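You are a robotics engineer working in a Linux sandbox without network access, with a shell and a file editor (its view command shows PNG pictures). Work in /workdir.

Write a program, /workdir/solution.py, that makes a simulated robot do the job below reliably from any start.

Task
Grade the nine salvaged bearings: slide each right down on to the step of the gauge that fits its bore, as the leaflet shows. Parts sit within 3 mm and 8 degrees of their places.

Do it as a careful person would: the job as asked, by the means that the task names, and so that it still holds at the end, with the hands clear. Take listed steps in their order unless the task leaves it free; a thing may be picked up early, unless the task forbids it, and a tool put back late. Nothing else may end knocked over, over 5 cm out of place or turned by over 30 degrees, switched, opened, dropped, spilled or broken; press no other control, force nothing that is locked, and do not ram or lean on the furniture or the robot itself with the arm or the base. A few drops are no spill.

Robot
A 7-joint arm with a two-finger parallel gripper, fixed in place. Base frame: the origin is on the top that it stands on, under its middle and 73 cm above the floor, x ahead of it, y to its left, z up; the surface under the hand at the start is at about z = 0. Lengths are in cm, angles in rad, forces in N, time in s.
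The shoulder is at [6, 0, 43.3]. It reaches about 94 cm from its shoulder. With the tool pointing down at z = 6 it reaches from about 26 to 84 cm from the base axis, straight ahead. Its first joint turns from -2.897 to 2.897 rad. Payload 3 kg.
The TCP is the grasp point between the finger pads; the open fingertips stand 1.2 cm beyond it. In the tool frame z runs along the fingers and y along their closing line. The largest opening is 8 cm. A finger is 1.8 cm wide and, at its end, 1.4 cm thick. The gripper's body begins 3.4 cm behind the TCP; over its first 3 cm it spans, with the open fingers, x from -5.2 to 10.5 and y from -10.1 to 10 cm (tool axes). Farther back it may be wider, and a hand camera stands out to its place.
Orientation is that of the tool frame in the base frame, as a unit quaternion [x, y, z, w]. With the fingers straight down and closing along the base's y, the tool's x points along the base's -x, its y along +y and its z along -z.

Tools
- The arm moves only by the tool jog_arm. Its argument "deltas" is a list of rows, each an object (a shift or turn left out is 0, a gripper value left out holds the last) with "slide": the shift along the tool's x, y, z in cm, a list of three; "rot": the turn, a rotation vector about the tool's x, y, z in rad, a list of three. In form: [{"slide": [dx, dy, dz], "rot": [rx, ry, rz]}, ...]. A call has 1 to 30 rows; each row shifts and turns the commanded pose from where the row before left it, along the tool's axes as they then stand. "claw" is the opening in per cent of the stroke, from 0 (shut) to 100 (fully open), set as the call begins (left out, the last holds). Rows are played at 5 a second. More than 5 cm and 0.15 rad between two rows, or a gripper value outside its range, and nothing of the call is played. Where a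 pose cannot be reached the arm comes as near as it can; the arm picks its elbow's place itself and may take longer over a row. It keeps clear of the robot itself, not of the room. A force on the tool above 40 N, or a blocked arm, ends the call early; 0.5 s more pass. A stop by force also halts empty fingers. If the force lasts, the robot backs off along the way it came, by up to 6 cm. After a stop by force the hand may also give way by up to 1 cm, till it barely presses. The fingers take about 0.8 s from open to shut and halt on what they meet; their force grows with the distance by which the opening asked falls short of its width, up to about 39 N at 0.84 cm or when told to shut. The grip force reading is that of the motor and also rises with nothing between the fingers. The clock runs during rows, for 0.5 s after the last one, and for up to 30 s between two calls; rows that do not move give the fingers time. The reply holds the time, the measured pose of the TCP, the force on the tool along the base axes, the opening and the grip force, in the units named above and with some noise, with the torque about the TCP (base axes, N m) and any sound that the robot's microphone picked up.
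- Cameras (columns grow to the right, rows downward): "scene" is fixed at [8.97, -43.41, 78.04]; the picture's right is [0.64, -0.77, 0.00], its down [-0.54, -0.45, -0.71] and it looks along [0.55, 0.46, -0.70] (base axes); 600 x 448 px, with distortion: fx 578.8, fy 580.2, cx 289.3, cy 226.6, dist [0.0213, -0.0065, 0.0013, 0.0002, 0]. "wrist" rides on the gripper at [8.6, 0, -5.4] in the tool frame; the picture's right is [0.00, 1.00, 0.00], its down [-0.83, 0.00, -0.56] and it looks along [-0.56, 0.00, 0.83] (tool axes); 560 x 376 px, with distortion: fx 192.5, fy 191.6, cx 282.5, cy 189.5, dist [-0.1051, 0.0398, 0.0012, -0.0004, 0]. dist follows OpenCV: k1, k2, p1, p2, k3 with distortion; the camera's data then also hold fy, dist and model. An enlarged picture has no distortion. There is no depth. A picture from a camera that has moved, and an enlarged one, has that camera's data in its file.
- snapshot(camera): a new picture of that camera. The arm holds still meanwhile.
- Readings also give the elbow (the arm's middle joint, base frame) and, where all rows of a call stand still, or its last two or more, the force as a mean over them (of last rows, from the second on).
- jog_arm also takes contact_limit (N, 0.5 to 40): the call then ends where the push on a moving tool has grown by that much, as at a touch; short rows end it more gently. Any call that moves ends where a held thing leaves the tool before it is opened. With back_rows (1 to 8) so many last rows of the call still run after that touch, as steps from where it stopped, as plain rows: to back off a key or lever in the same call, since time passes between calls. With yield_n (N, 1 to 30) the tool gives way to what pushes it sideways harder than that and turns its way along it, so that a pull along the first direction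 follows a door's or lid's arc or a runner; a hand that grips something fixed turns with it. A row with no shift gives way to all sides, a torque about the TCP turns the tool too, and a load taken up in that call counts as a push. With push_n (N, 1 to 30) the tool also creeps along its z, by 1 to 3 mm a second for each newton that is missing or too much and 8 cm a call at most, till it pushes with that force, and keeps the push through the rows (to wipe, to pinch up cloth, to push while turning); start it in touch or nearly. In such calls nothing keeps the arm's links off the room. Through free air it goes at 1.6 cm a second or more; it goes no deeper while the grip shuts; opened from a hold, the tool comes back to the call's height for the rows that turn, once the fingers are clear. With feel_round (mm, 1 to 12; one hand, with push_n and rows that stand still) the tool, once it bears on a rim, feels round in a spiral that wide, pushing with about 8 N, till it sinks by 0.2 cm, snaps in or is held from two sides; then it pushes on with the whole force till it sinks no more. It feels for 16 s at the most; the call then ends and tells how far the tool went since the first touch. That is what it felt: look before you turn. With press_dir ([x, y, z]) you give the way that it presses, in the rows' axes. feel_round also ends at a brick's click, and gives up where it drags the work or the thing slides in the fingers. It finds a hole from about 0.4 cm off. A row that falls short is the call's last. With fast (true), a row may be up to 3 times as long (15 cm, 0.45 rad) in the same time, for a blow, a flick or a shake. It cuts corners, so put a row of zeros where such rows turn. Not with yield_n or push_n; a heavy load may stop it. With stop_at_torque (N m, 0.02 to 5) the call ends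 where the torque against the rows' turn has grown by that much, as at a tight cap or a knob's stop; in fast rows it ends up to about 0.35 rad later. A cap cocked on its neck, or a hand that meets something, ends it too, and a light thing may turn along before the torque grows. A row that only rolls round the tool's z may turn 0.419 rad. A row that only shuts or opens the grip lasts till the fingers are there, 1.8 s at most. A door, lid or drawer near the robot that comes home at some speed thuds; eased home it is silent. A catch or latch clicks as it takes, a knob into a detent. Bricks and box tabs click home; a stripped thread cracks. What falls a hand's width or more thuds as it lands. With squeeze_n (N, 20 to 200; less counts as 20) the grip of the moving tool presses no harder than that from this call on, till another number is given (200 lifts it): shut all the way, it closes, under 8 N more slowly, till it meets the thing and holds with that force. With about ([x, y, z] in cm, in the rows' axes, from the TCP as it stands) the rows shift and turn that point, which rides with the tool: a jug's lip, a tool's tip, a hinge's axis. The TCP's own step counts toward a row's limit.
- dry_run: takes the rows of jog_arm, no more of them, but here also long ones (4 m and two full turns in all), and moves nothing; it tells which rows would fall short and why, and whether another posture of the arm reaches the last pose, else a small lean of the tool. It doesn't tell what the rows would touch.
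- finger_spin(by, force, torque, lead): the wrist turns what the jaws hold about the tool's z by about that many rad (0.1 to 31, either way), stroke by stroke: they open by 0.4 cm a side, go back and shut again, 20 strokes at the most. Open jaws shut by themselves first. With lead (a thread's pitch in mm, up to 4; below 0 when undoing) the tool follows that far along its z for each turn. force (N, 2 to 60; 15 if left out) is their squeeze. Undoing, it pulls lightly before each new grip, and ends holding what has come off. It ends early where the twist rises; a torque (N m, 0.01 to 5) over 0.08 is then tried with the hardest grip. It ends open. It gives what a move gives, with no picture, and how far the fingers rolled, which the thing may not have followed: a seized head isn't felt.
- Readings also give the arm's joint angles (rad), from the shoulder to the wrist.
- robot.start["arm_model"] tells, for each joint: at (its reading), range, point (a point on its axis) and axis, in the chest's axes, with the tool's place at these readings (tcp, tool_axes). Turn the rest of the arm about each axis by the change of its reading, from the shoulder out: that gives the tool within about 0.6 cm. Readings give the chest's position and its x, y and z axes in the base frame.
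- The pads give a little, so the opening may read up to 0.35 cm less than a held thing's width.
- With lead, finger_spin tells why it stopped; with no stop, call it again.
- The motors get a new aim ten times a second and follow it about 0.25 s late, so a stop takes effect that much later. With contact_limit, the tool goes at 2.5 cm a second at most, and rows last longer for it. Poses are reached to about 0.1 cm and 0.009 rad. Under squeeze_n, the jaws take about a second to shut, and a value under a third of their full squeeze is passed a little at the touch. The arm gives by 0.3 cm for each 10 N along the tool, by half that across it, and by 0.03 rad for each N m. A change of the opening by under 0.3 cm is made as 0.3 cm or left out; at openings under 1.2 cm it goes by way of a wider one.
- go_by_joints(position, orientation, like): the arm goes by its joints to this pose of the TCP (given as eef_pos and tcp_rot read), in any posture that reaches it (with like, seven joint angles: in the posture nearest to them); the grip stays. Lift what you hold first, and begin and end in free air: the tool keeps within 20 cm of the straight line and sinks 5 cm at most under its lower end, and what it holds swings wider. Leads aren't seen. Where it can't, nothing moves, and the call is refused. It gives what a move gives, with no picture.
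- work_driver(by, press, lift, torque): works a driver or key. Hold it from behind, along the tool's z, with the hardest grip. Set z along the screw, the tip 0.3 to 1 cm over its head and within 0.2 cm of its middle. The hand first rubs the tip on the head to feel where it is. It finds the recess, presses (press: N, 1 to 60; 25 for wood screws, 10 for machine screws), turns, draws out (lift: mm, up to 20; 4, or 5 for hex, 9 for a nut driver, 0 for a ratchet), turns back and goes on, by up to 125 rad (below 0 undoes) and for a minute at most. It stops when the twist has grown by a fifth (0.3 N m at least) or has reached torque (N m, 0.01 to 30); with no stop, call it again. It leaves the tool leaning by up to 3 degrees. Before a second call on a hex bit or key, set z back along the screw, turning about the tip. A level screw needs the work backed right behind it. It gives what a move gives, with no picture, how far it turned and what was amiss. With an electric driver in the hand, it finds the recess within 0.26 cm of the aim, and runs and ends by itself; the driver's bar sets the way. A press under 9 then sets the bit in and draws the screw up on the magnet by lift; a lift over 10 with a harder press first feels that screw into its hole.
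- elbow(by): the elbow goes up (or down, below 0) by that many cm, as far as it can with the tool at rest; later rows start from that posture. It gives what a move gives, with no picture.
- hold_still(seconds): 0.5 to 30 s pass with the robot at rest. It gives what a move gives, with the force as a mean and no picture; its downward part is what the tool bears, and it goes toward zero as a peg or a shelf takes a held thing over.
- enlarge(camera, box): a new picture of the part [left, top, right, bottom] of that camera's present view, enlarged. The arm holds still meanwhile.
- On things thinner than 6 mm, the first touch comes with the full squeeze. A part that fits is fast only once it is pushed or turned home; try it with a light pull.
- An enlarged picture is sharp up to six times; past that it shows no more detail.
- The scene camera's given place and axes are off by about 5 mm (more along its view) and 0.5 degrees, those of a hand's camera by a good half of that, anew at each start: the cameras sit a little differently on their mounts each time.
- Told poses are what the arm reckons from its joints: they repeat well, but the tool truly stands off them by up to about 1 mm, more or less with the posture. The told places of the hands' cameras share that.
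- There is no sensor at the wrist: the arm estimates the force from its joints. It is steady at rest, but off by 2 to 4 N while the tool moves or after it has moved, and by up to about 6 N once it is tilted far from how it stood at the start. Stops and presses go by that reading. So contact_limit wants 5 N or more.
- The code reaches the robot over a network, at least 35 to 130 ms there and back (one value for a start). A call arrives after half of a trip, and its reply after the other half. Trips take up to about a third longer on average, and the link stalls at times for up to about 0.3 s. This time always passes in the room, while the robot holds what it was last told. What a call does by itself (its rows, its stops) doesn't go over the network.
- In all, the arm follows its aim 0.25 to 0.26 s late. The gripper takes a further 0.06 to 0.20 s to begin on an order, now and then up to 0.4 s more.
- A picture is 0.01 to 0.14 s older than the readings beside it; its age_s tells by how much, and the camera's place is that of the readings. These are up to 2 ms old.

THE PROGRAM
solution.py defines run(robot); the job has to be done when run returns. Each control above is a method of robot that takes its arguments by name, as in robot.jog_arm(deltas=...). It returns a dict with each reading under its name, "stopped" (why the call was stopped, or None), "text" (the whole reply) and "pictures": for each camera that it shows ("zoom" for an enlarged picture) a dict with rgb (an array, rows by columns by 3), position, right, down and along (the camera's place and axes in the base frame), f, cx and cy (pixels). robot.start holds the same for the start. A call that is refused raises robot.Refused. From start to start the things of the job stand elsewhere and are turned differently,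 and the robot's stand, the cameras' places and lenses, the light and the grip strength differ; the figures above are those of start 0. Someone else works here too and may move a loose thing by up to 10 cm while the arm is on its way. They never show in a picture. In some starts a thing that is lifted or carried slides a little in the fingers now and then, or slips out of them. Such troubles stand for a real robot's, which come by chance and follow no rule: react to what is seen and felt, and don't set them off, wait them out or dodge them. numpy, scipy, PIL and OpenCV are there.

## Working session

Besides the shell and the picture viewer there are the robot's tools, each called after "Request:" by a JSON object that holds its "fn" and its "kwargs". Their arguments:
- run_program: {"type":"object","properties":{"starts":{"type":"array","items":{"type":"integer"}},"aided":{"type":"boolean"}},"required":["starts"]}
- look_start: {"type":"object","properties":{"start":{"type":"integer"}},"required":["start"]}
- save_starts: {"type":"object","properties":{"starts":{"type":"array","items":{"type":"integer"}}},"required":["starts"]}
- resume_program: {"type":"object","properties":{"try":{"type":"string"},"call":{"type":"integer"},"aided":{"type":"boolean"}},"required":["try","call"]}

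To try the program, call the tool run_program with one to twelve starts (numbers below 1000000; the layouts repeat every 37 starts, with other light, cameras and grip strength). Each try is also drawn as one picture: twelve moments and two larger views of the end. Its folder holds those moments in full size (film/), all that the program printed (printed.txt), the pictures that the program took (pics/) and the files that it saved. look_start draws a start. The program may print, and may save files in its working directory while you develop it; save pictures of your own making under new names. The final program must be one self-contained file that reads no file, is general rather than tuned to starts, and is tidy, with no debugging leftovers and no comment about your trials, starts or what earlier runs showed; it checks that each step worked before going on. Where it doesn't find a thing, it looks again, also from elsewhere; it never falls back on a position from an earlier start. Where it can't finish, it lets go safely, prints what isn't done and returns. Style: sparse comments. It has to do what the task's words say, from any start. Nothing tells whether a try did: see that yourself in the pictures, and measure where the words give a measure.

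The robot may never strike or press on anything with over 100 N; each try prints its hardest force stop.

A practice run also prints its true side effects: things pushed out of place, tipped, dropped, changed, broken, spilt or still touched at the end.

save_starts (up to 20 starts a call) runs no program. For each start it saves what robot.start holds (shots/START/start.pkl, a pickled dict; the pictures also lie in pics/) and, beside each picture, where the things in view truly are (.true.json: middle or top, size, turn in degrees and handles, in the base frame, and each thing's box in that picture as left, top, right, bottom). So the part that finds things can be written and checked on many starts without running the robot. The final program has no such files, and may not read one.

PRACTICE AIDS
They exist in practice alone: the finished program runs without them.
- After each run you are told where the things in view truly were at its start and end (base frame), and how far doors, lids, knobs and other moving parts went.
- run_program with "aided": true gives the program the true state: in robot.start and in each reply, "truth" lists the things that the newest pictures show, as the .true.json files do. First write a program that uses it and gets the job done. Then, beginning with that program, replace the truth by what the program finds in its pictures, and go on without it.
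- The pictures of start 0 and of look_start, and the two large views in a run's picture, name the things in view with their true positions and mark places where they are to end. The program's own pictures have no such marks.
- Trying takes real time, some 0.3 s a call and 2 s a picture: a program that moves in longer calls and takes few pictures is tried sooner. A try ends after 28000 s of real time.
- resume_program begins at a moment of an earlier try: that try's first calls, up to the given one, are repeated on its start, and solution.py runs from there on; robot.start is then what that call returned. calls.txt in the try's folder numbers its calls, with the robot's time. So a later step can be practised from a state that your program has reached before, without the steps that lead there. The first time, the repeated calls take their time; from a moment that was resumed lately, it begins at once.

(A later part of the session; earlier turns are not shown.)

```bash
cd /workdir && sed -n 900,1391p solution.py
```

```text
            return np.inf
        repeats = sum(np.linalg.norm(goal.position - old.position) < 1 and np.linalg.norm(goal.axes - old.axes) < 0.5
                      for old in self.failed_grasps)
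        return 3 * max(0.9 - rest.min(), 0) + 2 * self.hidden(poses[0], ring.top, kind.outer) + 3 * repeats

    def can_draw(self, ring, aside, goal):
        """Whether the closing fingers and the bearing between them have a free way."""
        for share in 0.3, 0.65, 1:
            rim = underside(ring) + ring.kind.width / 2 * ring.normal - share * aside * goal.axes[:, 1]
            room = self.hand_room(stacked([goal]), hand_points(opening_for(ring.kind, (1 - share) * aside)), ring.kind)
            if np.min(room) < 0.05 or min(self.world.room(rim, 0.0, ring.kind)) < -0.2:
                return False
        return True

    def square_grasps(self, ring):
        kind = ring.kind
        headings = np.r_[HEADINGS, self.world.leaflet[2] - np.pi / 2]
        options = grid(headings, PITCHES, [0, 1], np.array([0, -0.5, 0.5]) * (8 - opening_for(kind)))
        onward = {}

        def judge(option, poses):
            cost, pitch = self.grasp_cost(ring, option, poses), option[1]
            if cost < np.inf and pitch not in onward:
                plan = next(self.seatings(grasped(kind, pitch)), None)
                onward[pitch] = 20 if plan is None else 0.5 * plan.cost
            return cost + onward.get(pitch, 0)

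        lines = [square_grasp(ring, option) for option in options]
        slope = np.abs([poses[0].axes[2, 1] for poses in lines])
        liked = np.radians(45 if kind.step == 1 else 35)
        costs = 2 * np.abs(options[:, 1] - liked) + 0.4 * options[:, 2] + 2 * (options[:, 3] != 0) + 3 * slope
        return self.ranked(options, lines, costs, judge)

    def skew_grasps(self, ring):
        options = grid(HEADINGS, PITCHES[2:14], [0, 1], [0], np.radians(span(15, 7.5)))
        lines = [skew_grasp(ring, option) for option in options]
        skew = np.abs([poses[0].axes[:, 1] @ ring.normal for poses in lines])
        return self.ranked(options, lines, np.where(skew < 0.5, 8 * skew, np.inf), partial(self.grasp_cost, ring))

    def grasps(self, ring):
        yield from islice(self.square_grasps(ring), 15)
        yield from self.skew_grasps(ring)

    def placings(self, held, top, clear):
        options = grid(HEADINGS, [0, 0.5, 1.0])

        def judge(option, poses):
            ground, rest = self.hand_room(along(poses), hand_points(opening_for(held.kind)), held.kind)
            if ground.min() < 0 or rest.min() < 0.05:
                return np.inf
            return 3 * max(0.45 - rest.min(), 0)

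        lines = [placing_poses(held, top, clear, option) for option in options]
        return self.ranked(options, lines, 4 * options[:, 1], judge)

    def seatings(self, held):
        return self.placings(held, self.world.seat(held.kind).top, STEP_TOPS[held.kind.post, 3])

    def detours(self, joints):
        """The posture itself and higher ones to get there from."""
        tool = self.arm.forward(joints[None])[0]
        rises = np.array([[2.5], [5], [8], [12], [18], [27]]) * UP
        above = Pose(tool.position + rises, np.repeat(tool.axes, 6, 0))
        raised, strain = self.arm.solve(above, np.tile(joints, (6, 1)))
        high = np.array([joints[0], -0.05, 0, 2.2, 0, 0.9, joints[6]])
        return [joints, *raised[strain < np.inf], *[joints + share * (high - joints) for share in (0.35, 0.7, 1)]]

    def straightened(self, joints):
        """Postures between the same ends that keep the tool on a line and its tilt steady, or None."""
        position, axes = self.arm.forward(joints)[0]
        share = np.linspace(0, 1, len(joints))[:, None]
        swing = np.diff(np.unwrap(heading_of(axes))).sum() * UP
        rest = rotvec(axes[0].T @ turn(-swing) @ axes[-1])
        line = Pose(np.linspace(position[0], position[-1], len(joints)),
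                    turn(share * swing) @ axes[0] @ turn(share * rest))
        joints, strain = self.arm.solve(line, joints)
        return joints if strain.max() < np.inf and np.abs(np.diff(joints[1:], axis=0)).max(initial=0) < 0.3 else None

    def route(self, goal, points, straight):
        """Tool poses on a clear way to this posture, or None."""
        ends = np.array([self.arm.joints, goal])

        def survey(joints):
            tool = self.arm.forward(joints)[0]
            return tool, np.minimum(np.minimum(*self.hand_room(tool, points)), self.arm_room(joints))

        end_tools, end_rooms = survey(ends)

        @cache
        def leg(a, b):
            joints = np.linspace(a, b, int(np.abs(np.subtract(b, a)) @ [36, 36, 18, 24, 12, 12, 6]) + 2)
            joints = self.straightened(joints) if straight else joints
            if joints is None:
                return None
            tool, room = survey(joints)
            away = np.linalg.norm(tool.position[:, None] - end_tools.position, axis=2)
            clear = (room >= np.minimum((end_rooms - 0.15 + 0.15 * away).min(1), 2.2)).all()
            return thinned([Pose(*pose) for pose in zip(*tool)]) if clear else None

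        stops = [self.detours(end)[:5 if straight else None] for end in ends]
        ways = np.array([[ends[0], a, b, goal] for a, b in product(*stops)])
        for way in ways[np.linalg.norm(np.diff(ways, axis=1) * [2, 2, 1, 2, 1, 1, 0.5], axis=2).sum(1).argsort()]:
            steps = [(tuple(a), tuple(b)) for a, b in zip(way, way[1:]) if (a != b).any()]
            if all(leg(*step) for step in steps):
                return [pose for step in steps for pose in leg(*step)]
        return None


def thinned(poses):
    """As few of these poses as make rows of full length, and a halt at the last."""
    kept = [poses[0]]
    for pose, following in zip(poses[1:], poses[2:]):
        if (np.linalg.norm(following.position - kept[-1].position) > 4
                or np.linalg.norm(rotvec(following.axes @ kept[-1].axes.T)) > 0.13):
            kept.append(pose)
    return kept[1:] + [poses[-1]] * 2


class Job:
    def __init__(self, robot):
        self.robot, self.arm, self.world = robot, Arm(robot), World()
        self.planner = Planner(self.arm, self.world)
        self.lens = Picture(robot.start['pictures']['wrist'])
        self.mount, self.cast = np.zeros(6), colour_cast(self.lens.data['rgb'])
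        self.offset = self.camera_offset(self.lens.data)
        self.held = None
        self.way_out = []

    def camera_offset(self, data):
        return data['position'] - self.arm.pose.position - self.arm.pose.axes @ CAMERA.position

    def picture(self, data):
        self.offset += 0.25 * (self.camera_offset(data) - self.offset)
        return Picture(data, self.mount, self.offset, self.cast)

    def snapshot(self):
        return self.picture(self.robot.snapshot(camera='wrist')['pictures']['wrist'])

    def zoom(self, target, radius):
        ray = ((target - self.arm.pose.position) @ self.arm.pose.axes - CAMERA.position) @ CAMERA.axes
        point = self.lens.position + self.lens.axes @ (ray - self.mount[:3])
        size = self.lens.size
        half = size * np.clip(radius * self.lens.scale(point) / size[1], 1 / 12, 1 / 2)
        middle = np.clip(self.lens.project(point), half, size - half)
        box = [int(round(v)) for v in np.r_[middle - half, middle + half]]
        return self.picture(self.robot.enlarge(camera='wrist', box=box)['pictures']['zoom'])

    def points(self):
        return hand_points(self.arm.width, self.held)

    def move(self, poses, step=4.0, **options):
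        """Move the tool; True if it arrived. Raises Retry if the bearing has left the fingers."""
        arrived = self.arm.move(poses, step, **options)
        if self.held is not None and (not arrived or self.arm.width < 2 * self.held.kind.outer - 0.3):
            self.arm.grip(0)
            if self.arm.width < 0.5:
                self.world.last_seen[self.held.kind] = self.arm.pose.position * [1, 1, 0]
                self.held = None
                raise Retry('it slipped out of the fingers')
        return arrived

    def go(self, plans, opening=None):
        """Travel to the first pose of the best plan that the arm can carry out."""
        points = self.points() if opening is None else np.r_[self.points(), hand_points(opening)]
        options = {} if opening is None else {'claw': claw_for(opening)}
        for plan in islice(plans, 25):
            for straight in True, False:
                route = self.planner.route(plan.joints, points, straight)
                if route and self.arm.can_follow(route + plan.poses):
                    self.follow(route, **options)
                    self.arm.raise_elbow(plan.joints)
                    return plan
        raise Retry('no clear way for the arm')

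    def follow(self, route, **options):
        if not self.move(route, **options):
            near = np.linalg.norm(route[-1].position - self.arm.pose.position) < 2
            if not (near and self.move(route[-1:], 1.0, contact_limit=TOUCH)):
                raise Retry('the arm did not get there')

    def look_at(self, target, direction, distance):
        self.go(self.planner.views(target, unit(direction), distance, self.points()))

    def rise(self, height):
        self.move([shifted(self.arm.aim, max(height - self.arm.aim.position[2], 0) * UP)])

    def find_gauge(self):
        """Place the gauge, the leaflet and the board, and calibrate the camera on the posts."""
        guesses = [find_plate(Picture(data)) for data in self.robot.start['pictures'].values()]
        places = [gauge * [1, 1, 0] for gauge, score in sorted(guesses, key=lambda guess: -guess[1]) if score > 0.35]
        if self.world.gauge is not None:
            places.insert(0, self.world.gauge * [1, 1, 0])
        around = [(55 * out, UP - 0.6 * out, 48) for out in spokes(10)[[0, 1, -1, 2, -2]]]
        for view in [(place, UP, 42) for place in places] + around:
            try:
                self.look_at(*view)
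                overview = self.snapshot()
                gauge, score = find_plate(overview)
                if score > 0.45:
                    self.world.gauge = self.oriented(gauge)
                    return self.measure_table(overview)
            except Retry:
                continue
        raise Retry('the gauge was not found')

    def oriented(self, gauge):
        """The plate's pose or its half turn, whichever has the posts in their order."""
        turned = gauge + [0, 0, np.pi]
        picture = self.zoom(placed(gauge, [0, 0, 7]), 11)
        scores = [sum(locate_post(picture, post, self.world.load(post), placed(pose, POST_PLACES[post]), 1.0, 0.3)[1]
                      for post in (0, 2)) for pose in (gauge, turned)]
        return gauge if scores[0] > scores[1] else turned

    def measure_table(self, overview):
        world = self.world
        pictures = [overview]
        for side in world.gauge, world.gauge + [0, 0, np.pi]:
            self.look_at(placed(side, [0, 22, 12]), turn(side[2] * UP) @ [0, -0.7, 1], 38)
            pictures.append(self.snapshot())
            leaflet, score = find_leaflet(pictures, side)
            if score > 0.4:
                world.leaflet = leaflet
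                break
        else:
            raise Retry('the leaflet was not found')
        self.calibrate_camera()
        for picture in pictures:
            picture.remount(self.mount)
        world.leaflet = find_leaflet(pictures, side)[0]
        world.board = find_board(pictures, world.gauge)[0]

    def calibrate_camera(self):
        sightings = []
        for side, distance in CALIBRATION_VIEWS:
            feet = self.world.feet()
            try:
                self.look_at(feet[1] + 7.5 * UP, turn((self.world.gauge[2] + side) * UP) @ [0.45, 0, 1], distance)
            except Retry:
                continue
            for post in 0, 2:
                picture = self.zoom(feet[post] + 7.5 * UP, 3.6)
                foot, score = locate_post(picture, post, self.world.load(post), feet[post], 1.2, 0.6)
                if score > 0.5:
                    sightings.append((picture, post, foot))
            while all(sum(seen == post for _, seen, _ in sightings) >= 3 for post in (0, 2)):
                mount, gauge, misfit = calibrate(sightings, self.world.gauge)
                if misfit.max() < 0.07:
                    self.mount, self.world.gauge = mount, gauge
                    return
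                del sightings[misfit.argmax()]
        raise Retry('the posts could not be measured')

    def note_rings(self, picture):
        """Update the loose bearings from a picture, and return those that it shows."""
        world, seen = self.world, {}
        for ring in find_rings(picture, [kind for kind in KINDS if kind not in world.seated], world.doubt):
            repeated = ring.kind in seen or any(look_alike(picture, ring, other) for other in seen.values())
            if repeated or world.explains(picture, ring):
                continue
            if ring.score > SURE or np.linalg.norm(ring.top - world.loose.get(ring.kind, ring).top) < 1.5:
                seen[ring.kind] = world.loose[ring.kind] = world.settled(ring)
            if ring.score > SURE:
                world.last_seen[ring.kind] = ring.top * [1, 1, 0]
        return seen

    def scan(self, spot, direction=UP):
        try:
            self.look_at(spot + 2 * UP, direction, 27)
        except Retry:
            return
        known = set(self.world.loose)
        for kind, ring in self.note_rings(self.zoom(spot + 2 * UP, 12)).items():
            if ring.score < SURE and kind not in known:
                self.world.loose.pop(kind)
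                self.note_rings(self.zoom(ring.top, kind.outer + 2))

    def survey(self):
        for spot in placed(self.world.board, [[-24, 8, 0], [-24, -8, 0], [23, -8, 0], [23, 8, 0]]):
            self.scan(spot)

    def find(self, kind):
        """Look for the bearing where it was last seen, then ever farther off, from above and from the side."""
        world = self.world
        last = world.last_seen.get(kind, world.gauge * [1, 1, 0])
        spots = placed(world.board, grid(span(48, 16), span(32, 16), [0]))
        spots = [spot for spot in spots if np.linalg.norm(spot) < 98 and world.to_tall(spot + 8 * UP) > -3]
        spots = [last] + sorted(spots, key=lambda spot: np.linalg.norm(spot - last))
        slants = [UP + 0.8 * out for out in spokes(3)]
        views = [(spot, UP) for spot in spots[:7]] + [(spot, slant) for slant in slants for spot in spots[:1]]
        views += [(spot, UP) for spot in spots[7:]] + [(spot, slant) for slant in slants[:2] for spot in spots[1:16]]
        for view in views:
            if kind in world.loose:
                return
            self.scan(*view)
        if kind not in world.loose:
            raise Lost('it was not found')

    def sight(self, ring):
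        return self.note_rings(self.zoom(ring.top, ring.kind.outer + 3.5)).get(ring.kind)

    def approach(self, kind):
        """Bring the open fingers to a standoff from the bearing, and return the plan for the grasp."""
        inspected = False
        for _ in range(5):
            expected = self.world.loose[kind]
            plan = self.go(self.planner.grasps(expected), opening_for(kind))
            ring = self.sight(expected)
            if ring is None and inspected:
                return plan
            if ring is None:
                # The gauge may hide it from the standoff.
                self.look_at(expected.top, self.world.open_side(expected), 18)
                inspected = self.sight(expected) is not None
                if not inspected:
                    raise Retry('it is not where it was seen')
                continue
            poses = adjusted_grasp(plan, expected, ring)
            close = np.linalg.norm(ring.top - expected.top) < 1.0 and angle(ring.normal, expected.normal) < 0.15
            if close and self.planner.grasp_cost(ring, plan.option, poses) < np.inf:
                return plan._replace(poses=poses)
        raise Retry('its place is unclear')

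    def pick(self, kind):
        try:
            plan = self.approach(kind)
        finally:
            ring = self.world.loose.pop(kind)
        (standoff, knee, goal), opening = plan.poses, opening_for(kind, plan.option[3])
        self.planner.failed_grasps.append(goal)
        self.way_out = [standoff]
        if not self.move([standoff, knee], 1.0, contact_limit=TOUCH, claw=claw_for(opening)):
            raise Retry('the hand touched something on its way in')
        self.way_out = [knee, standoff]
        self.move([goal], 0.3, contact_limit=TOUCH)
        if np.linalg.norm(self.arm.pose.position - goal.position) > 0.25:
            raise Retry('the fingers touched something')
        self.arm.grip(0)
        held = ring_in_tool(ring, self.arm.pose)
        skew = abs(held.normal[1])
        if not -0.35 < self.arm.width - 2 * kind.outer < 0.15 + skew * kind.width:
            self.arm.grip(opening)
            raise Retry('the fingers did not close on it')
        self.planner.failed_grasps.pop()
        self.held = held._replace(top=held.top - middle_of(held) * [0, 1, 0])
        self.withdraw()
        if skew > 0.07:
            raise Retry('it has to be laid flat first')

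    def withdraw(self):
        poses, self.way_out = self.way_out, []
        for pose in poses:
            self.move([pose], 1.5)

    def measure_held(self):
        """Measure how the bearing sits in the fingers."""
        kind = self.held.kind
        guess = ring_in_base(self.held, self.arm.pose)
        picture = self.zoom(guess.top, kind.outer + 1.0)

        def doubt(ring):
            inside = ring_in_tool(ring, picture.tool())
            middle = middle_of(inside)
            return max(abs(middle[1]), np.linalg.norm(middle) - 2.2, abs(inside.normal[1]))

        rings = find_rings(picture, [kind], doubt)
        if not rings:
            raise Retry('it cannot be seen in the fingers')
        self.held = ring_in_tool(rings[0], picture.tool())

    def measure_post(self, kind):
        """The seat's place as the camera sees it from here."""
        foot = self.world.feet()[kind.post]
        first = max(kind.step - 1, 1)
        picture = self.zoom(foot + STEP_TOPS[kind.post, first:].mean() * UP, STEP_RADII[kind.post, first] + 1.3)
        found, score = locate_post(picture, kind.post, kind.step - 1, foot, 0.6, 0.05)
        if score < 0.45:
            raise Moved('its post is not where it was seen')
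        return self.world.seat(kind).top + (found - foot) * [1, 1, 0]

    def slide_on(self, kind):
        step_top, tip = STEP_TOPS[kind.post, [kind.step, 3]]
        for nudge in NUDGES:
            self.measure_held()
            plan = self.go(self.planner.seatings(self.held))
            # Under load the hand gives way along its fingers, which shifts a leaning hand sideways.
            fingers = plan.poses[-1].axes[:, 2]
            seat = self.measure_post(kind) + turn(plan.option[0] * UP) @ nudge - 0.13 * fingers[2] * fingers * [1, 1, 0]
            standoff, hover, goal = placing_poses(self.held, seat, tip, plan.option)
            self.move([shifted(hover, 1.3 * UP), hover], 1.5)
            before = self.held
            self.measure_held()
            if np.linalg.norm(self.held.top - before.top) > 0.4 or angle(self.held.normal, before.normal) > 0.1:
                self.move([shifted(hover, 2 * UP)], 1.5)
                continue
            standoff, hover, goal = placing_poses(self.held, seat, tip, plan.option)
            self.way_out = [shifted(hover, 1.3 * UP)]
            entry = shifted(goal, (step_top + 0.3 + kind.width - seat[2] - plan.option[1]) * UP)
            if self.move([hover, hover, entry], 0.5, contact_limit=TOUCH):
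                if self.move([shifted(goal, -0.05 * UP)], 0.12, contact_limit=TOUCH):
                    return self.let_go()
                self.measure_held()
                ring = ring_in_base(self.held, self.arm.pose)
                if ring.top[2] - kind.width < step_top - 0.7:
                    return self.let_go()
            self.withdraw()
        raise Retry('it does not go on to its step')

    def let_go(self):
        self.arm.grip(opening_for(self.held.kind))
        self.held = None
        self.withdraw()

    def check_seated(self, kind):
        seat = self.world.seat(kind)
        self.world.last_seen[kind] = seat.top * [1, 1, 0]
        for side in None, -1.2, 0.6, 2.6:
            if side is not None:
                self.look_at(seat.top, turn((self.world.gauge[2] + side) * UP) @ [0.35, 0, 1], 19)
            picture = self.zoom(seat.top, kind.outer + 1.5)
            for ring in [fit_ring(picture, seat, (5, 3, 2))] + find_rings(picture, [kind], self.world.doubt):
                if ring.score > 0.5 and self.world.is_seated(ring):
                    return self.world.seated.append(kind)
        raise Retry('it is not down on its step')

    def put_down(self):
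        """Lay the held bearing on a free spot of the board: flat, or else rim first."""
        world, kind = self.world, self.held.kind
        spots = placed(world.board, grid(span(24, 4), span(10, 5), [BOARD[2]]))
        free = np.minimum(world.to_parts(spots + UP, kind.outer), world.to_tall(spots + 8 * UP) - 8)
        effort = np.linalg.norm(spots - self.arm.pose.position, axis=1) + np.abs(np.linalg.norm(spots, axis=1) - 50)
        order = np.argsort(effort - 15 * np.minimum(free, 3))
        spots = spots[order[free[order] > 1]][:5]
        for normal, spot in product((self.held.normal, grasped(kind, np.pi / 4).normal), spots):
            with suppress(Retry):
                plan = self.go(self.planner.placings(stand_in(self.held, normal), spot + kind.width * UP, 5))
                self.way_out = plan.poses[1:2]
                self.move(plan.poses[1:], 0.5, contact_limit=TOUCH)
                world.last_seen[kind] = spot * [1, 1, 0]
                self.let_go()
            if self.held is None:
                return

    def recover(self):
        """Get clear, and empty the hand."""
        with suppress(Retry):
            self.withdraw()
            if self.held is not None:
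                self.put_down()
            if self.held is not None:
                self.way_out = [self.arm.aim]
                self.move([shifted(self.arm.aim, -self.arm.aim.position * UP)], 0.5, contact_limit=TOUCH)
                self.world.last_seen[self.held.kind] = self.arm.pose.position * [1, 1, 0]
                self.let_go()

    def grade(self, kind):
        for _ in range(6):
            try:
                self.find(kind)
                if self.world.is_seated(self.world.loose[kind]):
                    del self.world.loose[kind]
                else:
                    self.pick(kind)
                    self.slide_on(kind)
                return self.check_seated(kind)
            except Retry as reason:
                print(f'{kind.name} bearing: {reason}')
                self.recover()
                if isinstance(reason, Lost):
                    return
                if isinstance(reason, Moved):
                    self.find_gauge()

    def run(self):
        self.rise(38)
        self.find_gauge()
        self.survey()
        for step in 1, 2, 3:
            for kind in 2 * [kind for kind in KINDS if kind.step == step]:
                if self.world.load(kind.post) == step - 1:
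                    self.grade(kind)


def run(robot):
    job = Job(robot)
    try:
        job.run()
    except (Retry, robot.Refused) as reason:
        print(f'Stopped: {reason}')
        job.recover()
    job.rise(22)
    missing = [kind.name for kind in KINDS if kind not in job.world.seated]
    print('Not seated: ' + ', '.join(missing) if missing else 'All nine bearings are seated.')
```

View /workdir/runs/042_start126/film.png

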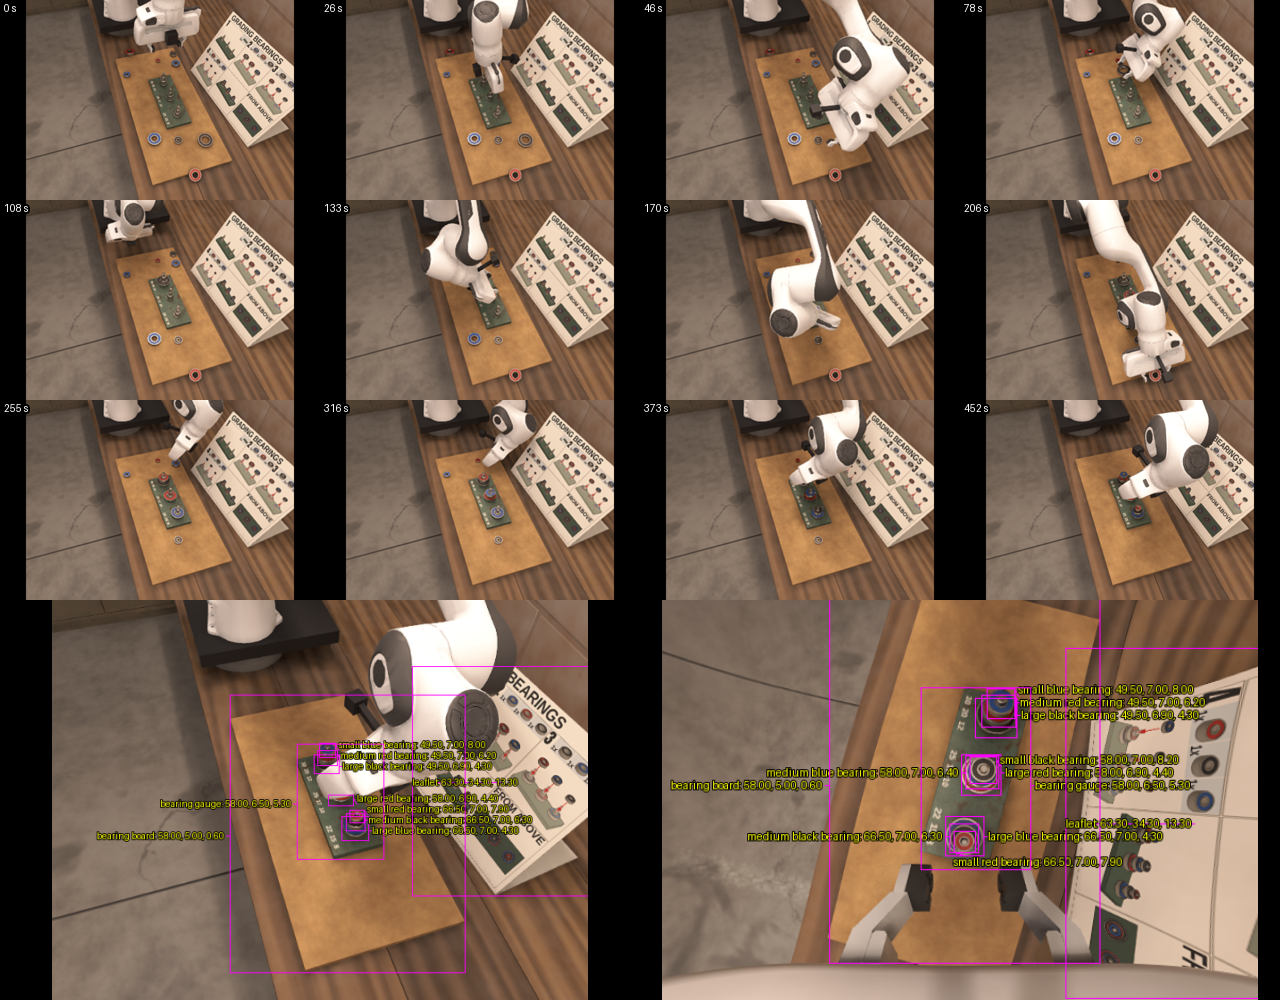

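View /workdir/runs/042_start135/film.png

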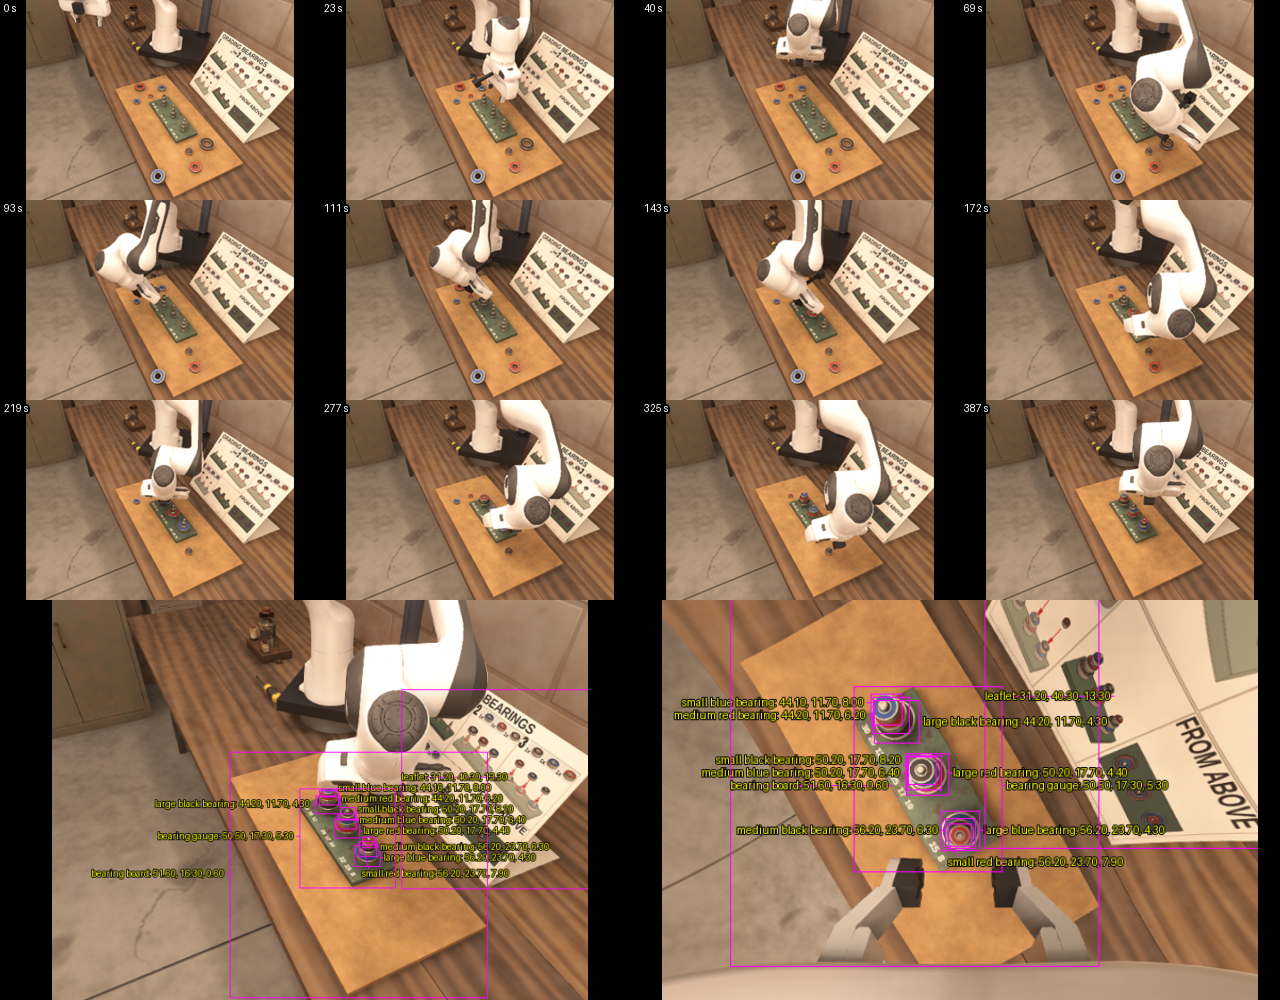

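```bash
cp /workdir/solution.py /workdir/dev/solution_clean_042.py; cd /workdir/runs; for r in 042_start125 042_start130 042_start132 042_start126; do echo == $r; cat $r/printed.txt; ls $r; done; head -5 042_start125/calls.txt | cut -c1-300
```

```text
== 042_start125
medium red bearing: the fingers did not close on it
All nine bearings are seated.
calls.txt
film
film.png
pics
printed.txt
solution.py
== 042_start130
large red bearing: it slipped out of the fingers
medium blue bearing: the fingers did not close on it
All nine bearings are seated.
calls.txt
film
film.png
pics
printed.txt
solution.py
== 042_start132
large black bearing: the fingers did not close on it
All nine bearings are seated.
calls.txt
film
film.png
pics
printed.txt
solution.py
== 042_start126
large blue bearing: it slipped out of the fingers
medium red bearing: it slipped out of the fingers
medium black bearing: it slipped out of the fingers
small blue bearing: it slipped out of the fingers
All nine bearings are seated.
calls.txt
film
film.png
pics
printed.txt
solution.py
1 1.2 s jog_arm
2 3.9 s dry_run
3 6.1 s jog_arm
4 6.1 s snapshot
5 7.3 s enlarge
```

Request:
{"fn": "run_program", "kwargs": {"starts": [136,137,138,139,140,141,142,143,144,145,146,147], "aided": false}}

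```text
start 136: the program ran to its end; ended at 401 s after 210 calls; force stops 0; side effects: none; picture: runs/043_start136/film.png
truly, at the start (base frame, cm): large black bearing middle [76.5, 20.9, 1.9], turned -161.0 degrees; medium red bearing middle [84.5, 9.5, 1.8], turned 0.0 degrees; small blue bearing middle [38.9, -3.1, 1.7], turned -99.0 degrees; large red bearing middle [35.7, 11.1, 2.0], turned -162.0 degrees; medium blue bearing middle [38.8, 20.8, 1.8], turned 33.0 degrees; small black bearing middle [76.6, 14.2, 1.7], turned 98.0 degrees; large blue bearing middle [82.1, -0.4, 1.9], turned -8.0 degrees; medium black bearing middle [27.9, 25.4, 1.3], turned -167.0 degrees; small red bearing middle [41.9, 12.2, 1.6], turned 28.0 degrees
truly, at the end (base frame, cm): large black bearing middle [49.5, 12.0, 4.3], turned -56.0 degrees; medium red bearing middle [49.5, 12.0, 6.2], turned -165.0 degrees; small blue bearing middle [49.5, 12.0, 8.0], turned -84.0 degrees; large red bearing middle [58.0, 12.0, 4.4], turned -102.0 degrees; medium blue bearing middle [58.0, 12.0, 6.4], turned 3.0 degrees; small black bearing middle [58.0, 12.0, 8.2], turned 23.0 degrees; large blue bearing middle [66.5, 12.0, 4.3], turned -68.0 degrees; medium black bearing middle [66.5, 12.0, 6.3], turned 133.0 degrees; small red bearing middle [66.5, 12.0, 7.9], turned -93.0 degrees; bearing gauge middle [58.0, 11.5, 5.3], turned 0.0 degrees; bearing board middle [58.0, 10.0, 0.6], turned 0.0 degrees; leaflet middle [55.5, 38.6, 13.3], turned -4.0 degrees
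All nine bearings are seated.

start 137: the program ran to its end; ended at 427 s after 234 calls; force stops 0; side effects: none; picture: runs/043_start137/film.png
truly, at the start (base frame, cm): large black bearing middle [74.9, 6.7, 1.9], turned 91.0 degrees; medium red bearing middle [79.5, -0.5, 1.8], turned 0.0 degrees; small blue bearing middle [38.5, -15.5, 1.2], turned -115.0 degrees; large red bearing middle [27.0, 0.0, 2.0], turned 0.0 degrees; medium blue bearing middle [36.7, 12.2, 1.8], turned 126.0 degrees; small black bearing middle [71.8, -1.9, 1.7], turned 95.0 degrees; large blue bearing middle [72.0, -11.1, 1.9], turned 170.0 degrees; medium black bearing middle [23.1, 7.9, 1.8], turned 88.0 degrees; small red bearing middle [29.0, -6.7, 1.6], turned 34.0 degrees; bearing gauge middle [53.0, 1.5, 5.3], turned 0.0 degrees; bearing board middle [53.0, 0.0, 0.6], turned 0.0 degrees
truly, at the end (base frame, cm): large black bearing middle [44.5, 2.0, 4.3], turned 91.0 degrees; medium red bearing middle [44.5, 2.0, 6.2], turned 90.0 degrees; small blue bearing middle [44.5, 2.0, 8.0], turned -22.0 degrees; large red bearing middle [53.0, 2.0, 4.4], turned 35.0 degrees; medium blue bearing middle [53.0, 2.0, 6.4], turned 144.0 degrees; small black bearing middle [53.0, 2.0, 8.2], turned 64.0 degrees; large blue bearing middle [61.5, 2.0, 4.3], turned 110.0 degrees; medium black bearing middle [61.5, 2.0, 6.3], turned 57.0 degrees; small red bearing middle [61.5, 2.0, 7.9], turned 49.0 degrees; bearing gauge middle [53.0, 1.5, 5.3], turned 0.0 degrees; bearing board middle [53.0, 0.0, 0.6], turned 0.0 degrees; leaflet middle [47.4, 30.8, 13.3], turned 1.0 degrees
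medium blue bearing: it slipped out of the fingers
All nine bearings are seated.

start 138: the program ran to its end; ended at 415 s after 219 calls; force stops 0; side effects: none; picture: runs/043_start138/film.png
truly, at the start (base frame, cm): large black bearing middle [67.5, -36.5, 1.9], turned -38.0 degrees; medium red bearing middle [65.3, -48.8, 1.8], turned -25.0 degrees; small blue bearing middle [18.3, -26.2, 1.2], turned -100.0 degrees; large red bearing middle [21.9, -14.8, 2.0], turned 97.0 degrees; medium blue bearing middle [33.4, -10.3, 1.8], turned 88.0 degrees; small black bearing middle [55.7, -47.5, 1.7], turned -96.0 degrees; large blue bearing middle [49.1, -51.8, 1.9], turned 116.0 degrees; medium black bearing middle [28.0, -5.8, 1.8], turned 58.0 degrees; small red bearing middle [29.0, -24.2, 1.6], turned 29.0 degrees; bearing gauge middle [45.6, -29.3, 5.3], turned -45.0 degrees; bearing board middle [44.5, -30.4, 0.6], turned -45.0 degrees; leaflet middle [67.0, -13.3, 13.3], turned -44.0 degrees
truly, at the end (base frame, cm): large black bearing middle [40.0, -23.0, 4.3], turned 127.0 degrees; medium red bearing middle [39.9, -23.0, 6.2], turned 95.0 degrees; small blue bearing middle [40.0, -23.0, 8.0], turned 2.0 degrees; large red bearing middle [45.9, -29.0, 4.4], turned -173.0 degrees; medium blue bearing middle [46.0, -29.0, 6.4], turned 73.0 degrees; small black bearing middle [46.0, -29.0, 8.2], turned -81.0 degrees; large blue bearing middle [52.0, -35.0, 4.3], turned 176.0 degrees; medium black bearing middle [52.0, -35.0, 6.3], turned 43.0 degrees; small red bearing middle [52.0, -35.0, 7.9], turned 89.0 degrees; bearing gauge middle [45.6, -29.3, 5.3], turned -45.0 degrees; bearing board middle [44.5, -30.4, 0.6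], turned -45.0 degrees; leaflet middle [67.0, -13.3, 13.3], turned -44.0 degrees
All nine bearings are seated.

start 139: the program ran to its end; ended at 747 s after 431 calls; force stops 0; side effects: none; picture: runs/043_start139/film.png
truly, at the start (base frame, cm): large black bearing middle [82.0, 13.0, 1.9], turned 0.0 degrees; medium red bearing middle [89.8, 8.6, 1.8], turned 17.0 degrees; small blue bearing middle [47.2, -9.4, 1.7], turned 140.0 degrees; large red bearing middle [36.8, -0.4, 2.0], turned -10.0 degrees; medium blue bearing middle [39.4, 17.3, 1.8], turned -61.0 degrees; small black bearing middle [85.2, -1.7, 1.7], turned -89.0 degrees; large blue bearing middle [80.1, -8.9, 1.9], turned -125.0 degrees; medium black bearing middle [36.0, 11.2, 1.8], turned -105.0 degrees; small red bearing middle [47.6, 1.2, 1.6], turned 61.0 degrees
truly, at the end (base frame, cm): large black bearing middle [54.5, 7.0, 4.3], turned 93.0 degrees; medium red bearing middle [54.5, 6.9, 6.2], turned -163.0 degrees; small blue bearing middle [54.5, 7.0, 8.0], turned 170.0 degrees; large red bearing middle [63.0, 7.0, 4.4], turned 80.0 degrees; medium blue bearing middle [63.0, 7.0, 6.4], turned -91.0 degrees; small black bearing middle [63.0, 7.0, 8.2], turned 106.0 degrees; large blue bearing middle [71.5, 6.9, 4.3], turned -156.0 degrees; medium black bearing middle [12.3, 7.2, 1.8], turned -168.0 degrees; small red bearing middle [47.6, 1.2, 1.6], turned 61.0 degrees; bearing gauge middle [63.0, 6.5, 5.3], turned 0.0 degrees; bearing board middle [63.0, 5.0, 0.6], turned 0.0 degrees; leaflet middle [55.3, 34.8, 13.3], turned -8.0 degrees
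large black bearing: it slipped out of the fingers
medium black bearing: it slipped out of the fingers
medium black bearing: no clear way for the arm
medium black bearing: no clear way for the arm
medium black bearing: no clear way for the arm
medium black bearing: no clear way for the arm
medium black bearing: no clear way for the arm
medium black bearing: no clear way for the arm
medium black bearing: no clear way for the arm
medium black bearing: no clear way for the arm
medium black bearing: no clear way for the arm
medium black bearing: no clear way for the arm
medium black bearing: no clear way for the arm
Not seated: medium black, small red

start 140: the program ran to its end; ended at 410 s after 218 calls; force stops 0; side effects: none; picture: runs/043_start140/film.png
truly, at the start (base frame, cm): large black bearing middle [73.3, 7.9, 1.9], turned -33.0 degrees; medium red bearing middle [79.5, -0.5, 1.8], turned 0.0 degrees; small blue bearing middle [36.3, -12.6, 1.7], turned -77.0 degrees; large red bearing middle [20.0, -5.1, 1.4], turned 154.0 degrees; medium blue bearing middle [35.0, 12.6, 1.8], turned -165.0 degrees; small black bearing middle [74.4, -6.1, 1.7], turned -4.0 degrees; large blue bearing middle [72.1, -12.2, 1.9], turned -167.0 degrees; medium black bearing middle [27.4, 12.4, 1.8], turned -62.0 degrees; small red bearing middle [38.3, -6.6, 1.6], turned 133.0 degrees
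truly, at the end (base frame, cm): large black bearing middle [44.5, 2.0, 4.3], turned -49.0 degrees; medium red bearing middle [44.5, 2.0, 6.2], turned 90.0 degrees; small blue bearing middle [44.5, 2.0, 8.0], turned -48.0 degrees; large red bearing middle [53.0, 2.0, 4.4], turned 95.0 degrees; medium blue bearing middle [53.0, 2.0, 6.4], turned 134.0 degrees; small black bearing middle [53.0, 2.0, 8.2], turned -4.0 degrees; large blue bearing middle [61.5, 2.0, 4.3], turned -77.0 degrees; medium black bearing middle [61.5, 2.0, 6.3], turned -123.0 degrees; small red bearing middle [61.5, 2.0, 7.9], turned -150.0 degrees; bearing gauge middle [53.0, 1.5, 5.3], turned 0.0 degrees; bearing board middle [53.0, 0.0, 0.6], turned 0.0 degrees; leaflet middle [45.0, 29.5, 13.3], turned -5.0 degrees
large black bearing: the fingers did not close on it
All nine bearings are seated.

start 141: the program ran to its end; ended at 408 s after 210 calls; force stops 0; side effects: none; picture: runs/043_start141/film.png
truly, at the start (base frame, cm): large black bearing middle [52.2, 66.5, 1.9], turned 142.0 degrees; medium red bearing middle [59.1, 63.1, 1.8], turned -145.0 degrees; small blue bearing middle [31.1, 26.3, 1.7], turned -38.0 degrees; large red bearing middle [22.6, 29.7, 2.0], turned 45.0 degrees; medium blue bearing middle [16.7, 41.4, 1.8], turned -165.0 degrees; small black bearing middle [55.1, 57.3, 1.7], turned 107.0 degrees; large blue bearing middle [61.9, 49.4, 1.9], turned 161.0 degrees; medium black bearing middle [13.6, 30.3, 1.2], turned -15.0 degrees; small red bearing middle [27.4, 35.1, 1.6], turned 99.0 degrees; bearing gauge middle [39.9, 49.2, 5.3], turned 45.0 degrees; bearing board middle [41.0, 48.1, 0.6], turned 45.0 degrees
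truly, at the end (base frame, cm): large black bearing middle [33.6, 43.5, 4.3], turned 21.0 degrees; medium red bearing middle [33.6, 43.5, 6.2], turned 49.0 degrees; small blue bearing middle [33.5, 43.5, 8.0], turned -23.0 degrees; large red bearing middle [39.6, 49.5, 4.4], turned 90.0 degrees; medium blue bearing middle [39.5, 49.5, 6.4], turned -91.0 degrees; small black bearing middle [39.6, 49.5, 8.2], turned -58.0 degrees; large blue bearing middle [45.6, 55.5, 4.3], turned 146.0 degrees; medium black bearing middle [45.6, 55.5, 6.3], turned -88.0 degrees; small red bearing middle [45.6, 55.5, 7.9], turned 144.0 degrees; bearing gauge middle [39.9, 49.1, 5.3], turned 45.0 degrees; bearing board middle [41.0, 48.1, 0.6], turned 45.0 degrees; leaflet middle [12.0, 60.4, 13.3], turned 53.0 degrees
All nine bearings are seated.

start 142: the program ran to its end; ended at 402 s after 212 calls; force stops 0; side effects: none; picture: runs/043_start142/film.png
truly, at the start (base frame, cm): large black bearing middle [77.7, 21.0, 1.9], turned -117.0 degrees; medium red bearing middle [84.5, 9.5, 1.8], turned 0.0 degrees; small blue bearing middle [37.9, -0.6, 1.7], turned 110.0 degrees; large red bearing middle [31.5, 3.0, 2.0], turned 94.0 degrees; medium blue bearing middle [33.2, 21.7, 1.8], turned -169.0 degrees; small black bearing middle [77.4, 6.4, 1.7], turned -42.0 degrees; large blue bearing middle [75.6, -2.5, 1.9], turned -94.0 degrees; medium black bearing middle [26.0, 17.0, 1.2], turned 135.0 degrees; small red bearing middle [35.4, 10.1, 1.6], turned 20.0 degrees; bearing gauge middle [58.0, 11.5, 5.3], turned 0.0 degrees; bearing board middle [58.0, 10.0, 0.6], turned 0.0 degrees; leaflet middle [58.5, 40.0, 13.3], turned 11.0 degrees
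truly, at the end (base frame, cm): large black bearing middle [49.5, 12.0, 4.3], turned -147.0 degrees; medium red bearing middle [49.5, 12.0, 6.2], turned -165.0 degrees; small blue bearing middle [49.5, 12.0, 8.0], turned 125.0 degrees; large red bearing middle [58.0, 12.0, 4.4], turned 168.0 degrees; medium blue bearing middle [58.0, 12.0, 6.4], turned 176.0 degrees; small black bearing middle [58.0, 12.0, 8.2], turned 52.0 degrees; large blue bearing middle [66.5, 12.0, 4.3], turned -49.0 degrees; medium black bearing middle [66.5, 12.0, 6.3], turned 78.0 degrees; small red bearing middle [66.5, 12.0, 7.9], turned 35.0 degrees; bearing gauge middle [58.0, 11.5, 5.3], turned 0.0 degrees; bearing board middle [58.0, 10.0, 0.6], turned 0.0 degrees; leaflet middle [58.5, 40.0, 13.3], turned 11.0 degrees
All nine bearings are seated.

start 143: the program ran to its end; ended at 385 s after 208 calls; force stops 0; side effects: none; picture: runs/043_start143/film.png
truly, at the start (base frame, cm): large black bearing middle [79.6, 14.6, 1.9], turned -164.0 degrees; medium red bearing middle [85.3, 5.4, 1.8], turned 101.0 degrees; small blue bearing middle [35.0, -8.7, 1.7], turned -93.0 degrees; large red bearing middle [30.8, -2.2, 2.0], turned 4.0 degrees; medium blue bearing middle [42.0, 16.1, 1.8], turned -94.0 degrees; small black bearing middle [78.9, 3.3, 1.7], turned -117.0 degrees; large blue bearing middle [73.3, -4.7, 1.9], turned -99.0 degrees; medium black bearing middle [24.3, 19.8, 0.6], turned 101.0 degrees; small red bearing middle [37.1, 8.0, 1.6], turned -122.0 degrees; leaflet middle [45.1, 33.4, 13.3], turned 1.0 degrees; bearing gauge middle [58.0, 6.5, 5.3], turned 0.0 degrees; bearing board middle [58.0, 5.0, 0.6], turned 0.0 degrees
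truly, at the end (base frame, cm): large black bearing middle [49.5, 7.0, 4.3], turned 107.0 degrees; medium red bearing middle [49.5, 7.0, 6.2], turned -64.0 degrees; small blue bearing middle [49.5, 7.0, 8.0], turned -63.0 degrees; large red bearing middle [58.0, 7.0, 4.4], turned 95.0 degrees; medium blue bearing middle [58.0, 7.0, 6.4], turned -154.0 degrees; small black bearing middle [58.0, 7.0, 8.2], turned -28.0 degrees; large blue bearing middle [66.5, 7.0, 4.3], turned -69.0 degrees; medium black bearing middle [66.5, 7.0, 6.3], turned 147.0 degrees; small red bearing middle [66.5, 7.0, 7.9], turned -137.0 degrees; bearing gauge middle [58.0, 6.5, 5.3], turned 0.0 degrees; bearing board middle [58.0, 5.0, 0.6], turned 0.0 degrees; leaflet middle [45.1, 33.4, 13.3], turned 1.0 degrees
All nine bearings are seated.

start 144: the program ran to its end; ended at 411 s after 226 calls; force stops 0; side effects: none; picture: runs/043_start144/film.png
truly, at the start (base frame, cm): large black bearing middle [76.8, 17.8, 1.9], turned -167.0 degrees; medium red bearing middle [87.9, 4.1, 1.8], turned -133.0 degrees; small blue bearing middle [36.7, -7.5, 1.7], turned -77.0 degrees; large red bearing middle [30.1, 2.3, 2.0], turned 143.0 degrees; medium blue bearing middle [39.4, 9.9, 1.8], turned 134.0 degrees; small black bearing middle [76.0, 4.0, 1.7], turned 0.0 degrees; large blue bearing middle [82.9, -6.3, 1.9], turned 59.0 degrees; medium black bearing middle [26.8, 13.1, 1.4], turned 108.0 degrees; small red bearing middle [40.5, 4.5, 1.6], turned 0.0 degrees; bearing gauge middle [58.0, 6.5, 5.3], turned 0.0 degrees; bearing board middle [58.0, 5.0, 0.6], turned 0.0 degrees
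truly, at the end (base frame, cm): large black bearing middle [49.5, 7.0, 4.3], turned -62.0 degrees; medium red bearing middle [49.5, 7.0, 6.2], turned 64.0 degrees; small blue bearing middle [49.5, 7.0, 8.0], turned -48.0 degrees; large red bearing middle [58.0, 6.9, 4.4], turned -157.0 degrees; medium blue bearing middle [58.0, 7.0, 6.4], turned 74.0 degrees; small black bearing middle [58.0, 7.0, 8.2], turned 77.0 degrees; large blue bearing middle [66.5, 6.9, 4.3], turned -1.0 degrees; medium black bearing middle [66.5, 7.0, 6.3], turned 37.0 degrees; small red bearing middle [66.5, 7.0, 7.9], turned 101.0 degrees; bearing gauge middle [58.0, 6.5, 5.3], turned 0.0 degrees; bearing board middle [58.0, 5.0, 0.6], turned 0.0 degrees; leaflet middle [55.9, 34.4, 13.3], turned 1.0 degrees
large red bearing: it slipped out of the fingers
All nine bearings are seated.

start 145: the program ran to its end; ended at 400 s after 214 calls; force stops 0; side effects: none; picture: runs/043_start145/film.png
truly, at the start (base frame, cm): large black bearing middle [79.6, 14.0, 1.9], turned -79.0 degrees; medium red bearing middle [86.9, 4.3, 0.6], turned 36.0 degrees; small blue bearing middle [34.6, -9.0, 1.7], turned -144.0 degrees; large red bearing middle [27.0, 5.0, 2.0], turned 0.0 degrees; medium blue bearing middle [37.2, 18.3, 1.8], turned -174.0 degrees; small black bearing middle [70.0, 6.9, 1.7], turned -149.0 degrees; large blue bearing middle [79.6, -4.2, 1.9], turned 10.0 degrees; medium black bearing middle [30.7, 13.2, 1.8], turned -157.0 degrees; small red bearing middle [33.2, 2.5, 1.6], turned -16.0 degrees; leaflet middle [50.9, 35.9, 13.3], turned -4.0 degrees; bearing gauge middle [53.0, 6.5, 5.3], turned 0.0 degrees; bearing board middle [53.0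, 5.0, 0.6], turned 0.0 degrees
truly, at the end (base frame, cm): large black bearing middle [44.5, 7.0, 4.3], turned -169.0 degrees; medium red bearing middle [90.8, 0.0, 0.6], turned 27.0 degrees; small blue bearing middle [34.6, -9.0, 1.7], turned -144.0 degrees; large red bearing middle [53.0, 7.0, 4.4], turned -44.0 degrees; medium blue bearing middle [53.0, 7.0, 6.4], turned 141.0 degrees; small black bearing middle [53.0, 7.0, 8.2], turned -179.0 degrees; large blue bearing middle [61.5, 7.0, 4.3], turned 115.0 degrees; medium black bearing middle [61.5, 7.0, 6.3], turned -174.0 degrees; small red bearing middle [61.5, 7.0, 7.9], turned -2.0 degrees; bearing gauge middle [53.0, 6.5, 5.3], turned 0.0 degrees; bearing board middle [53.0, 5.0, 0.6], turned 0.0 degrees; leaflet middle [50.9, 35.9, 13.3], turned -4.0 degrees
medium red bearing: the fingers did not close on it
medium red bearing: no clear way for the arm
medium red bearing: no clear way for the arm
medium red bearing: no clear way for the arm
medium red bearing: no clear way for the arm
medium red bearing: no clear way for the arm
medium red bearing: no clear way for the arm
medium red bearing: no clear way for the arm
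medium red bearing: no clear way for the arm
medium red bearing: no clear way for the arm
medium red bearing: no clear way for the arm
medium red bearing: no clear way for the arm
Not seated: medium red, small blue

start 146: the program ran to its end; ended at 370 s after 210 calls; force stops 0; side effects: none; picture: runs/043_start146/film.png
truly, at the start (base frame, cm): large black bearing middle [64.3, 41.5, 1.9], turned 128.0 degrees; medium red bearing middle [74.2, 38.5, 1.4], turned -15.0 degrees; small blue bearing middle [47.8, -4.8, 1.7], turned -29.0 degrees; large red bearing middle [34.0, -5.4, 2.0], turned -18.0 degrees; medium blue bearing middle [35.0, 6.0, 1.8], turned -135.0 degrees; small black bearing middle [64.1, 31.3, 1.7], turned 46.0 degrees; large blue bearing middle [73.3, 22.0, 1.9], turned 173.0 degrees; medium black bearing middle [27.6, 7.3, 1.8], turned -93.0 degrees; small red bearing middle [41.1, 5.0, 1.6], turned -102.0 degrees; bearing gauge middle [50.6, 17.3, 5.3], turned 45.0 degrees; bearing board middle [51.6, 16.3, 0.6], turned 45.0 degrees; leaflet middle [32.9, 41.2, 13.3], turned 55.0 degrees
truly, at the end (base frame, cm): large black bearing middle [44.2, 11.7, 4.3], turned 143.0 degrees; medium red bearing middle [44.2, 11.7, 6.2], turned 153.0 degrees; small blue bearing middle [44.2, 11.7, 8.0], turned -14.0 degrees; large red bearing middle [50.2, 17.7, 4.4], turned -47.0 degrees; medium blue bearing middle [50.2, 17.7, 6.4], turned -121.0 degrees; small black bearing middle [50.2, 17.7, 8.2], turned 30.0 degrees; large blue bearing middle [56.2, 23.7, 4.3], turned -97.0 degrees; medium black bearing middle [56.2, 23.7, 6.3], turned -78.0 degrees; small red bearing middle [56.2, 23.7, 7.9], turned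 48.0 degrees; bearing gauge middle [50.6, 17.3, 5.3], turned 45.0 degrees; bearing board middle [51.6, 16.3, 0.6], turned 45.0 degrees; leaflet middle [32.9, 41.2, 13.3], turned 55.0 degrees
All nine bearings are seated.

start 147: the program ran to its end; ended at 392 s after 213 calls; force stops 0; side effects: none; picture: runs/043_start147/film.png
truly, at the start (base frame, cm): large black bearing middle [72.4, 11.6, 1.9], turned -167.0 degrees; medium red bearing middle [86.9, -0.7, 0.6], turned -93.0 degrees; small blue bearing middle [32.5, -13.2, 1.7], turned 133.0 degrees; large red bearing middle [28.8, -5.4, 2.0], turned -101.0 degrees; medium blue bearing middle [34.3, 7.0, 1.8], turned -125.0 degrees; small black bearing middle [72.3, -3.3, 1.7], turned -134.0 degrees; large blue bearing middle [79.3, -11.3, 1.9], turned -94.0 degrees; medium black bearing middle [25.0, 4.0, 1.8], turned 84.0 degrees; small red bearing middle [35.0, -2.2, 1.6], turned 175.0 degrees; bearing gauge middle [53.0, 1.5, 5.3], turned 0.0 degrees; bearing board middle [53.0, 0.0, 0.6], turned 0.0 degrees; leaflet middle [47.3, 30.3, 13.3], turned -1.0 degrees
truly, at the end (base frame, cm): large black bearing middle [44.5, 2.0, 4.3], turned 163.0 degrees; medium red bearing middle [44.5, 2.0, 6.2], turned 88.0 degrees; small blue bearing middle [44.5, 2.0, 8.0], turned 163.0 degrees; large red bearing middle [53.0, 2.0, 4.4], turned -55.0 degrees; medium blue bearing middle [53.0, 2.0, 6.4], turned -140.0 degrees; small black bearing middle [53.0, 2.0, 8.2], turned -134.0 degrees; large blue bearing middle [61.5, 2.0, 4.3], turned 176.0 degrees; medium black bearing middle [61.5, 2.0, 6.3], turned 69.0 degrees; small red bearing middle [61.5, 2.0, 7.9], turned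 -170.0 degrees; bearing gauge middle [53.0, 1.5, 5.3], turned 0.0 degrees; bearing board middle [53.0, 0.0, 0.6], turned 0.0 degrees; leaflet middle [47.3, 30.3, 13.3], turned -1.0 degrees
All nine bearings are seated.
```

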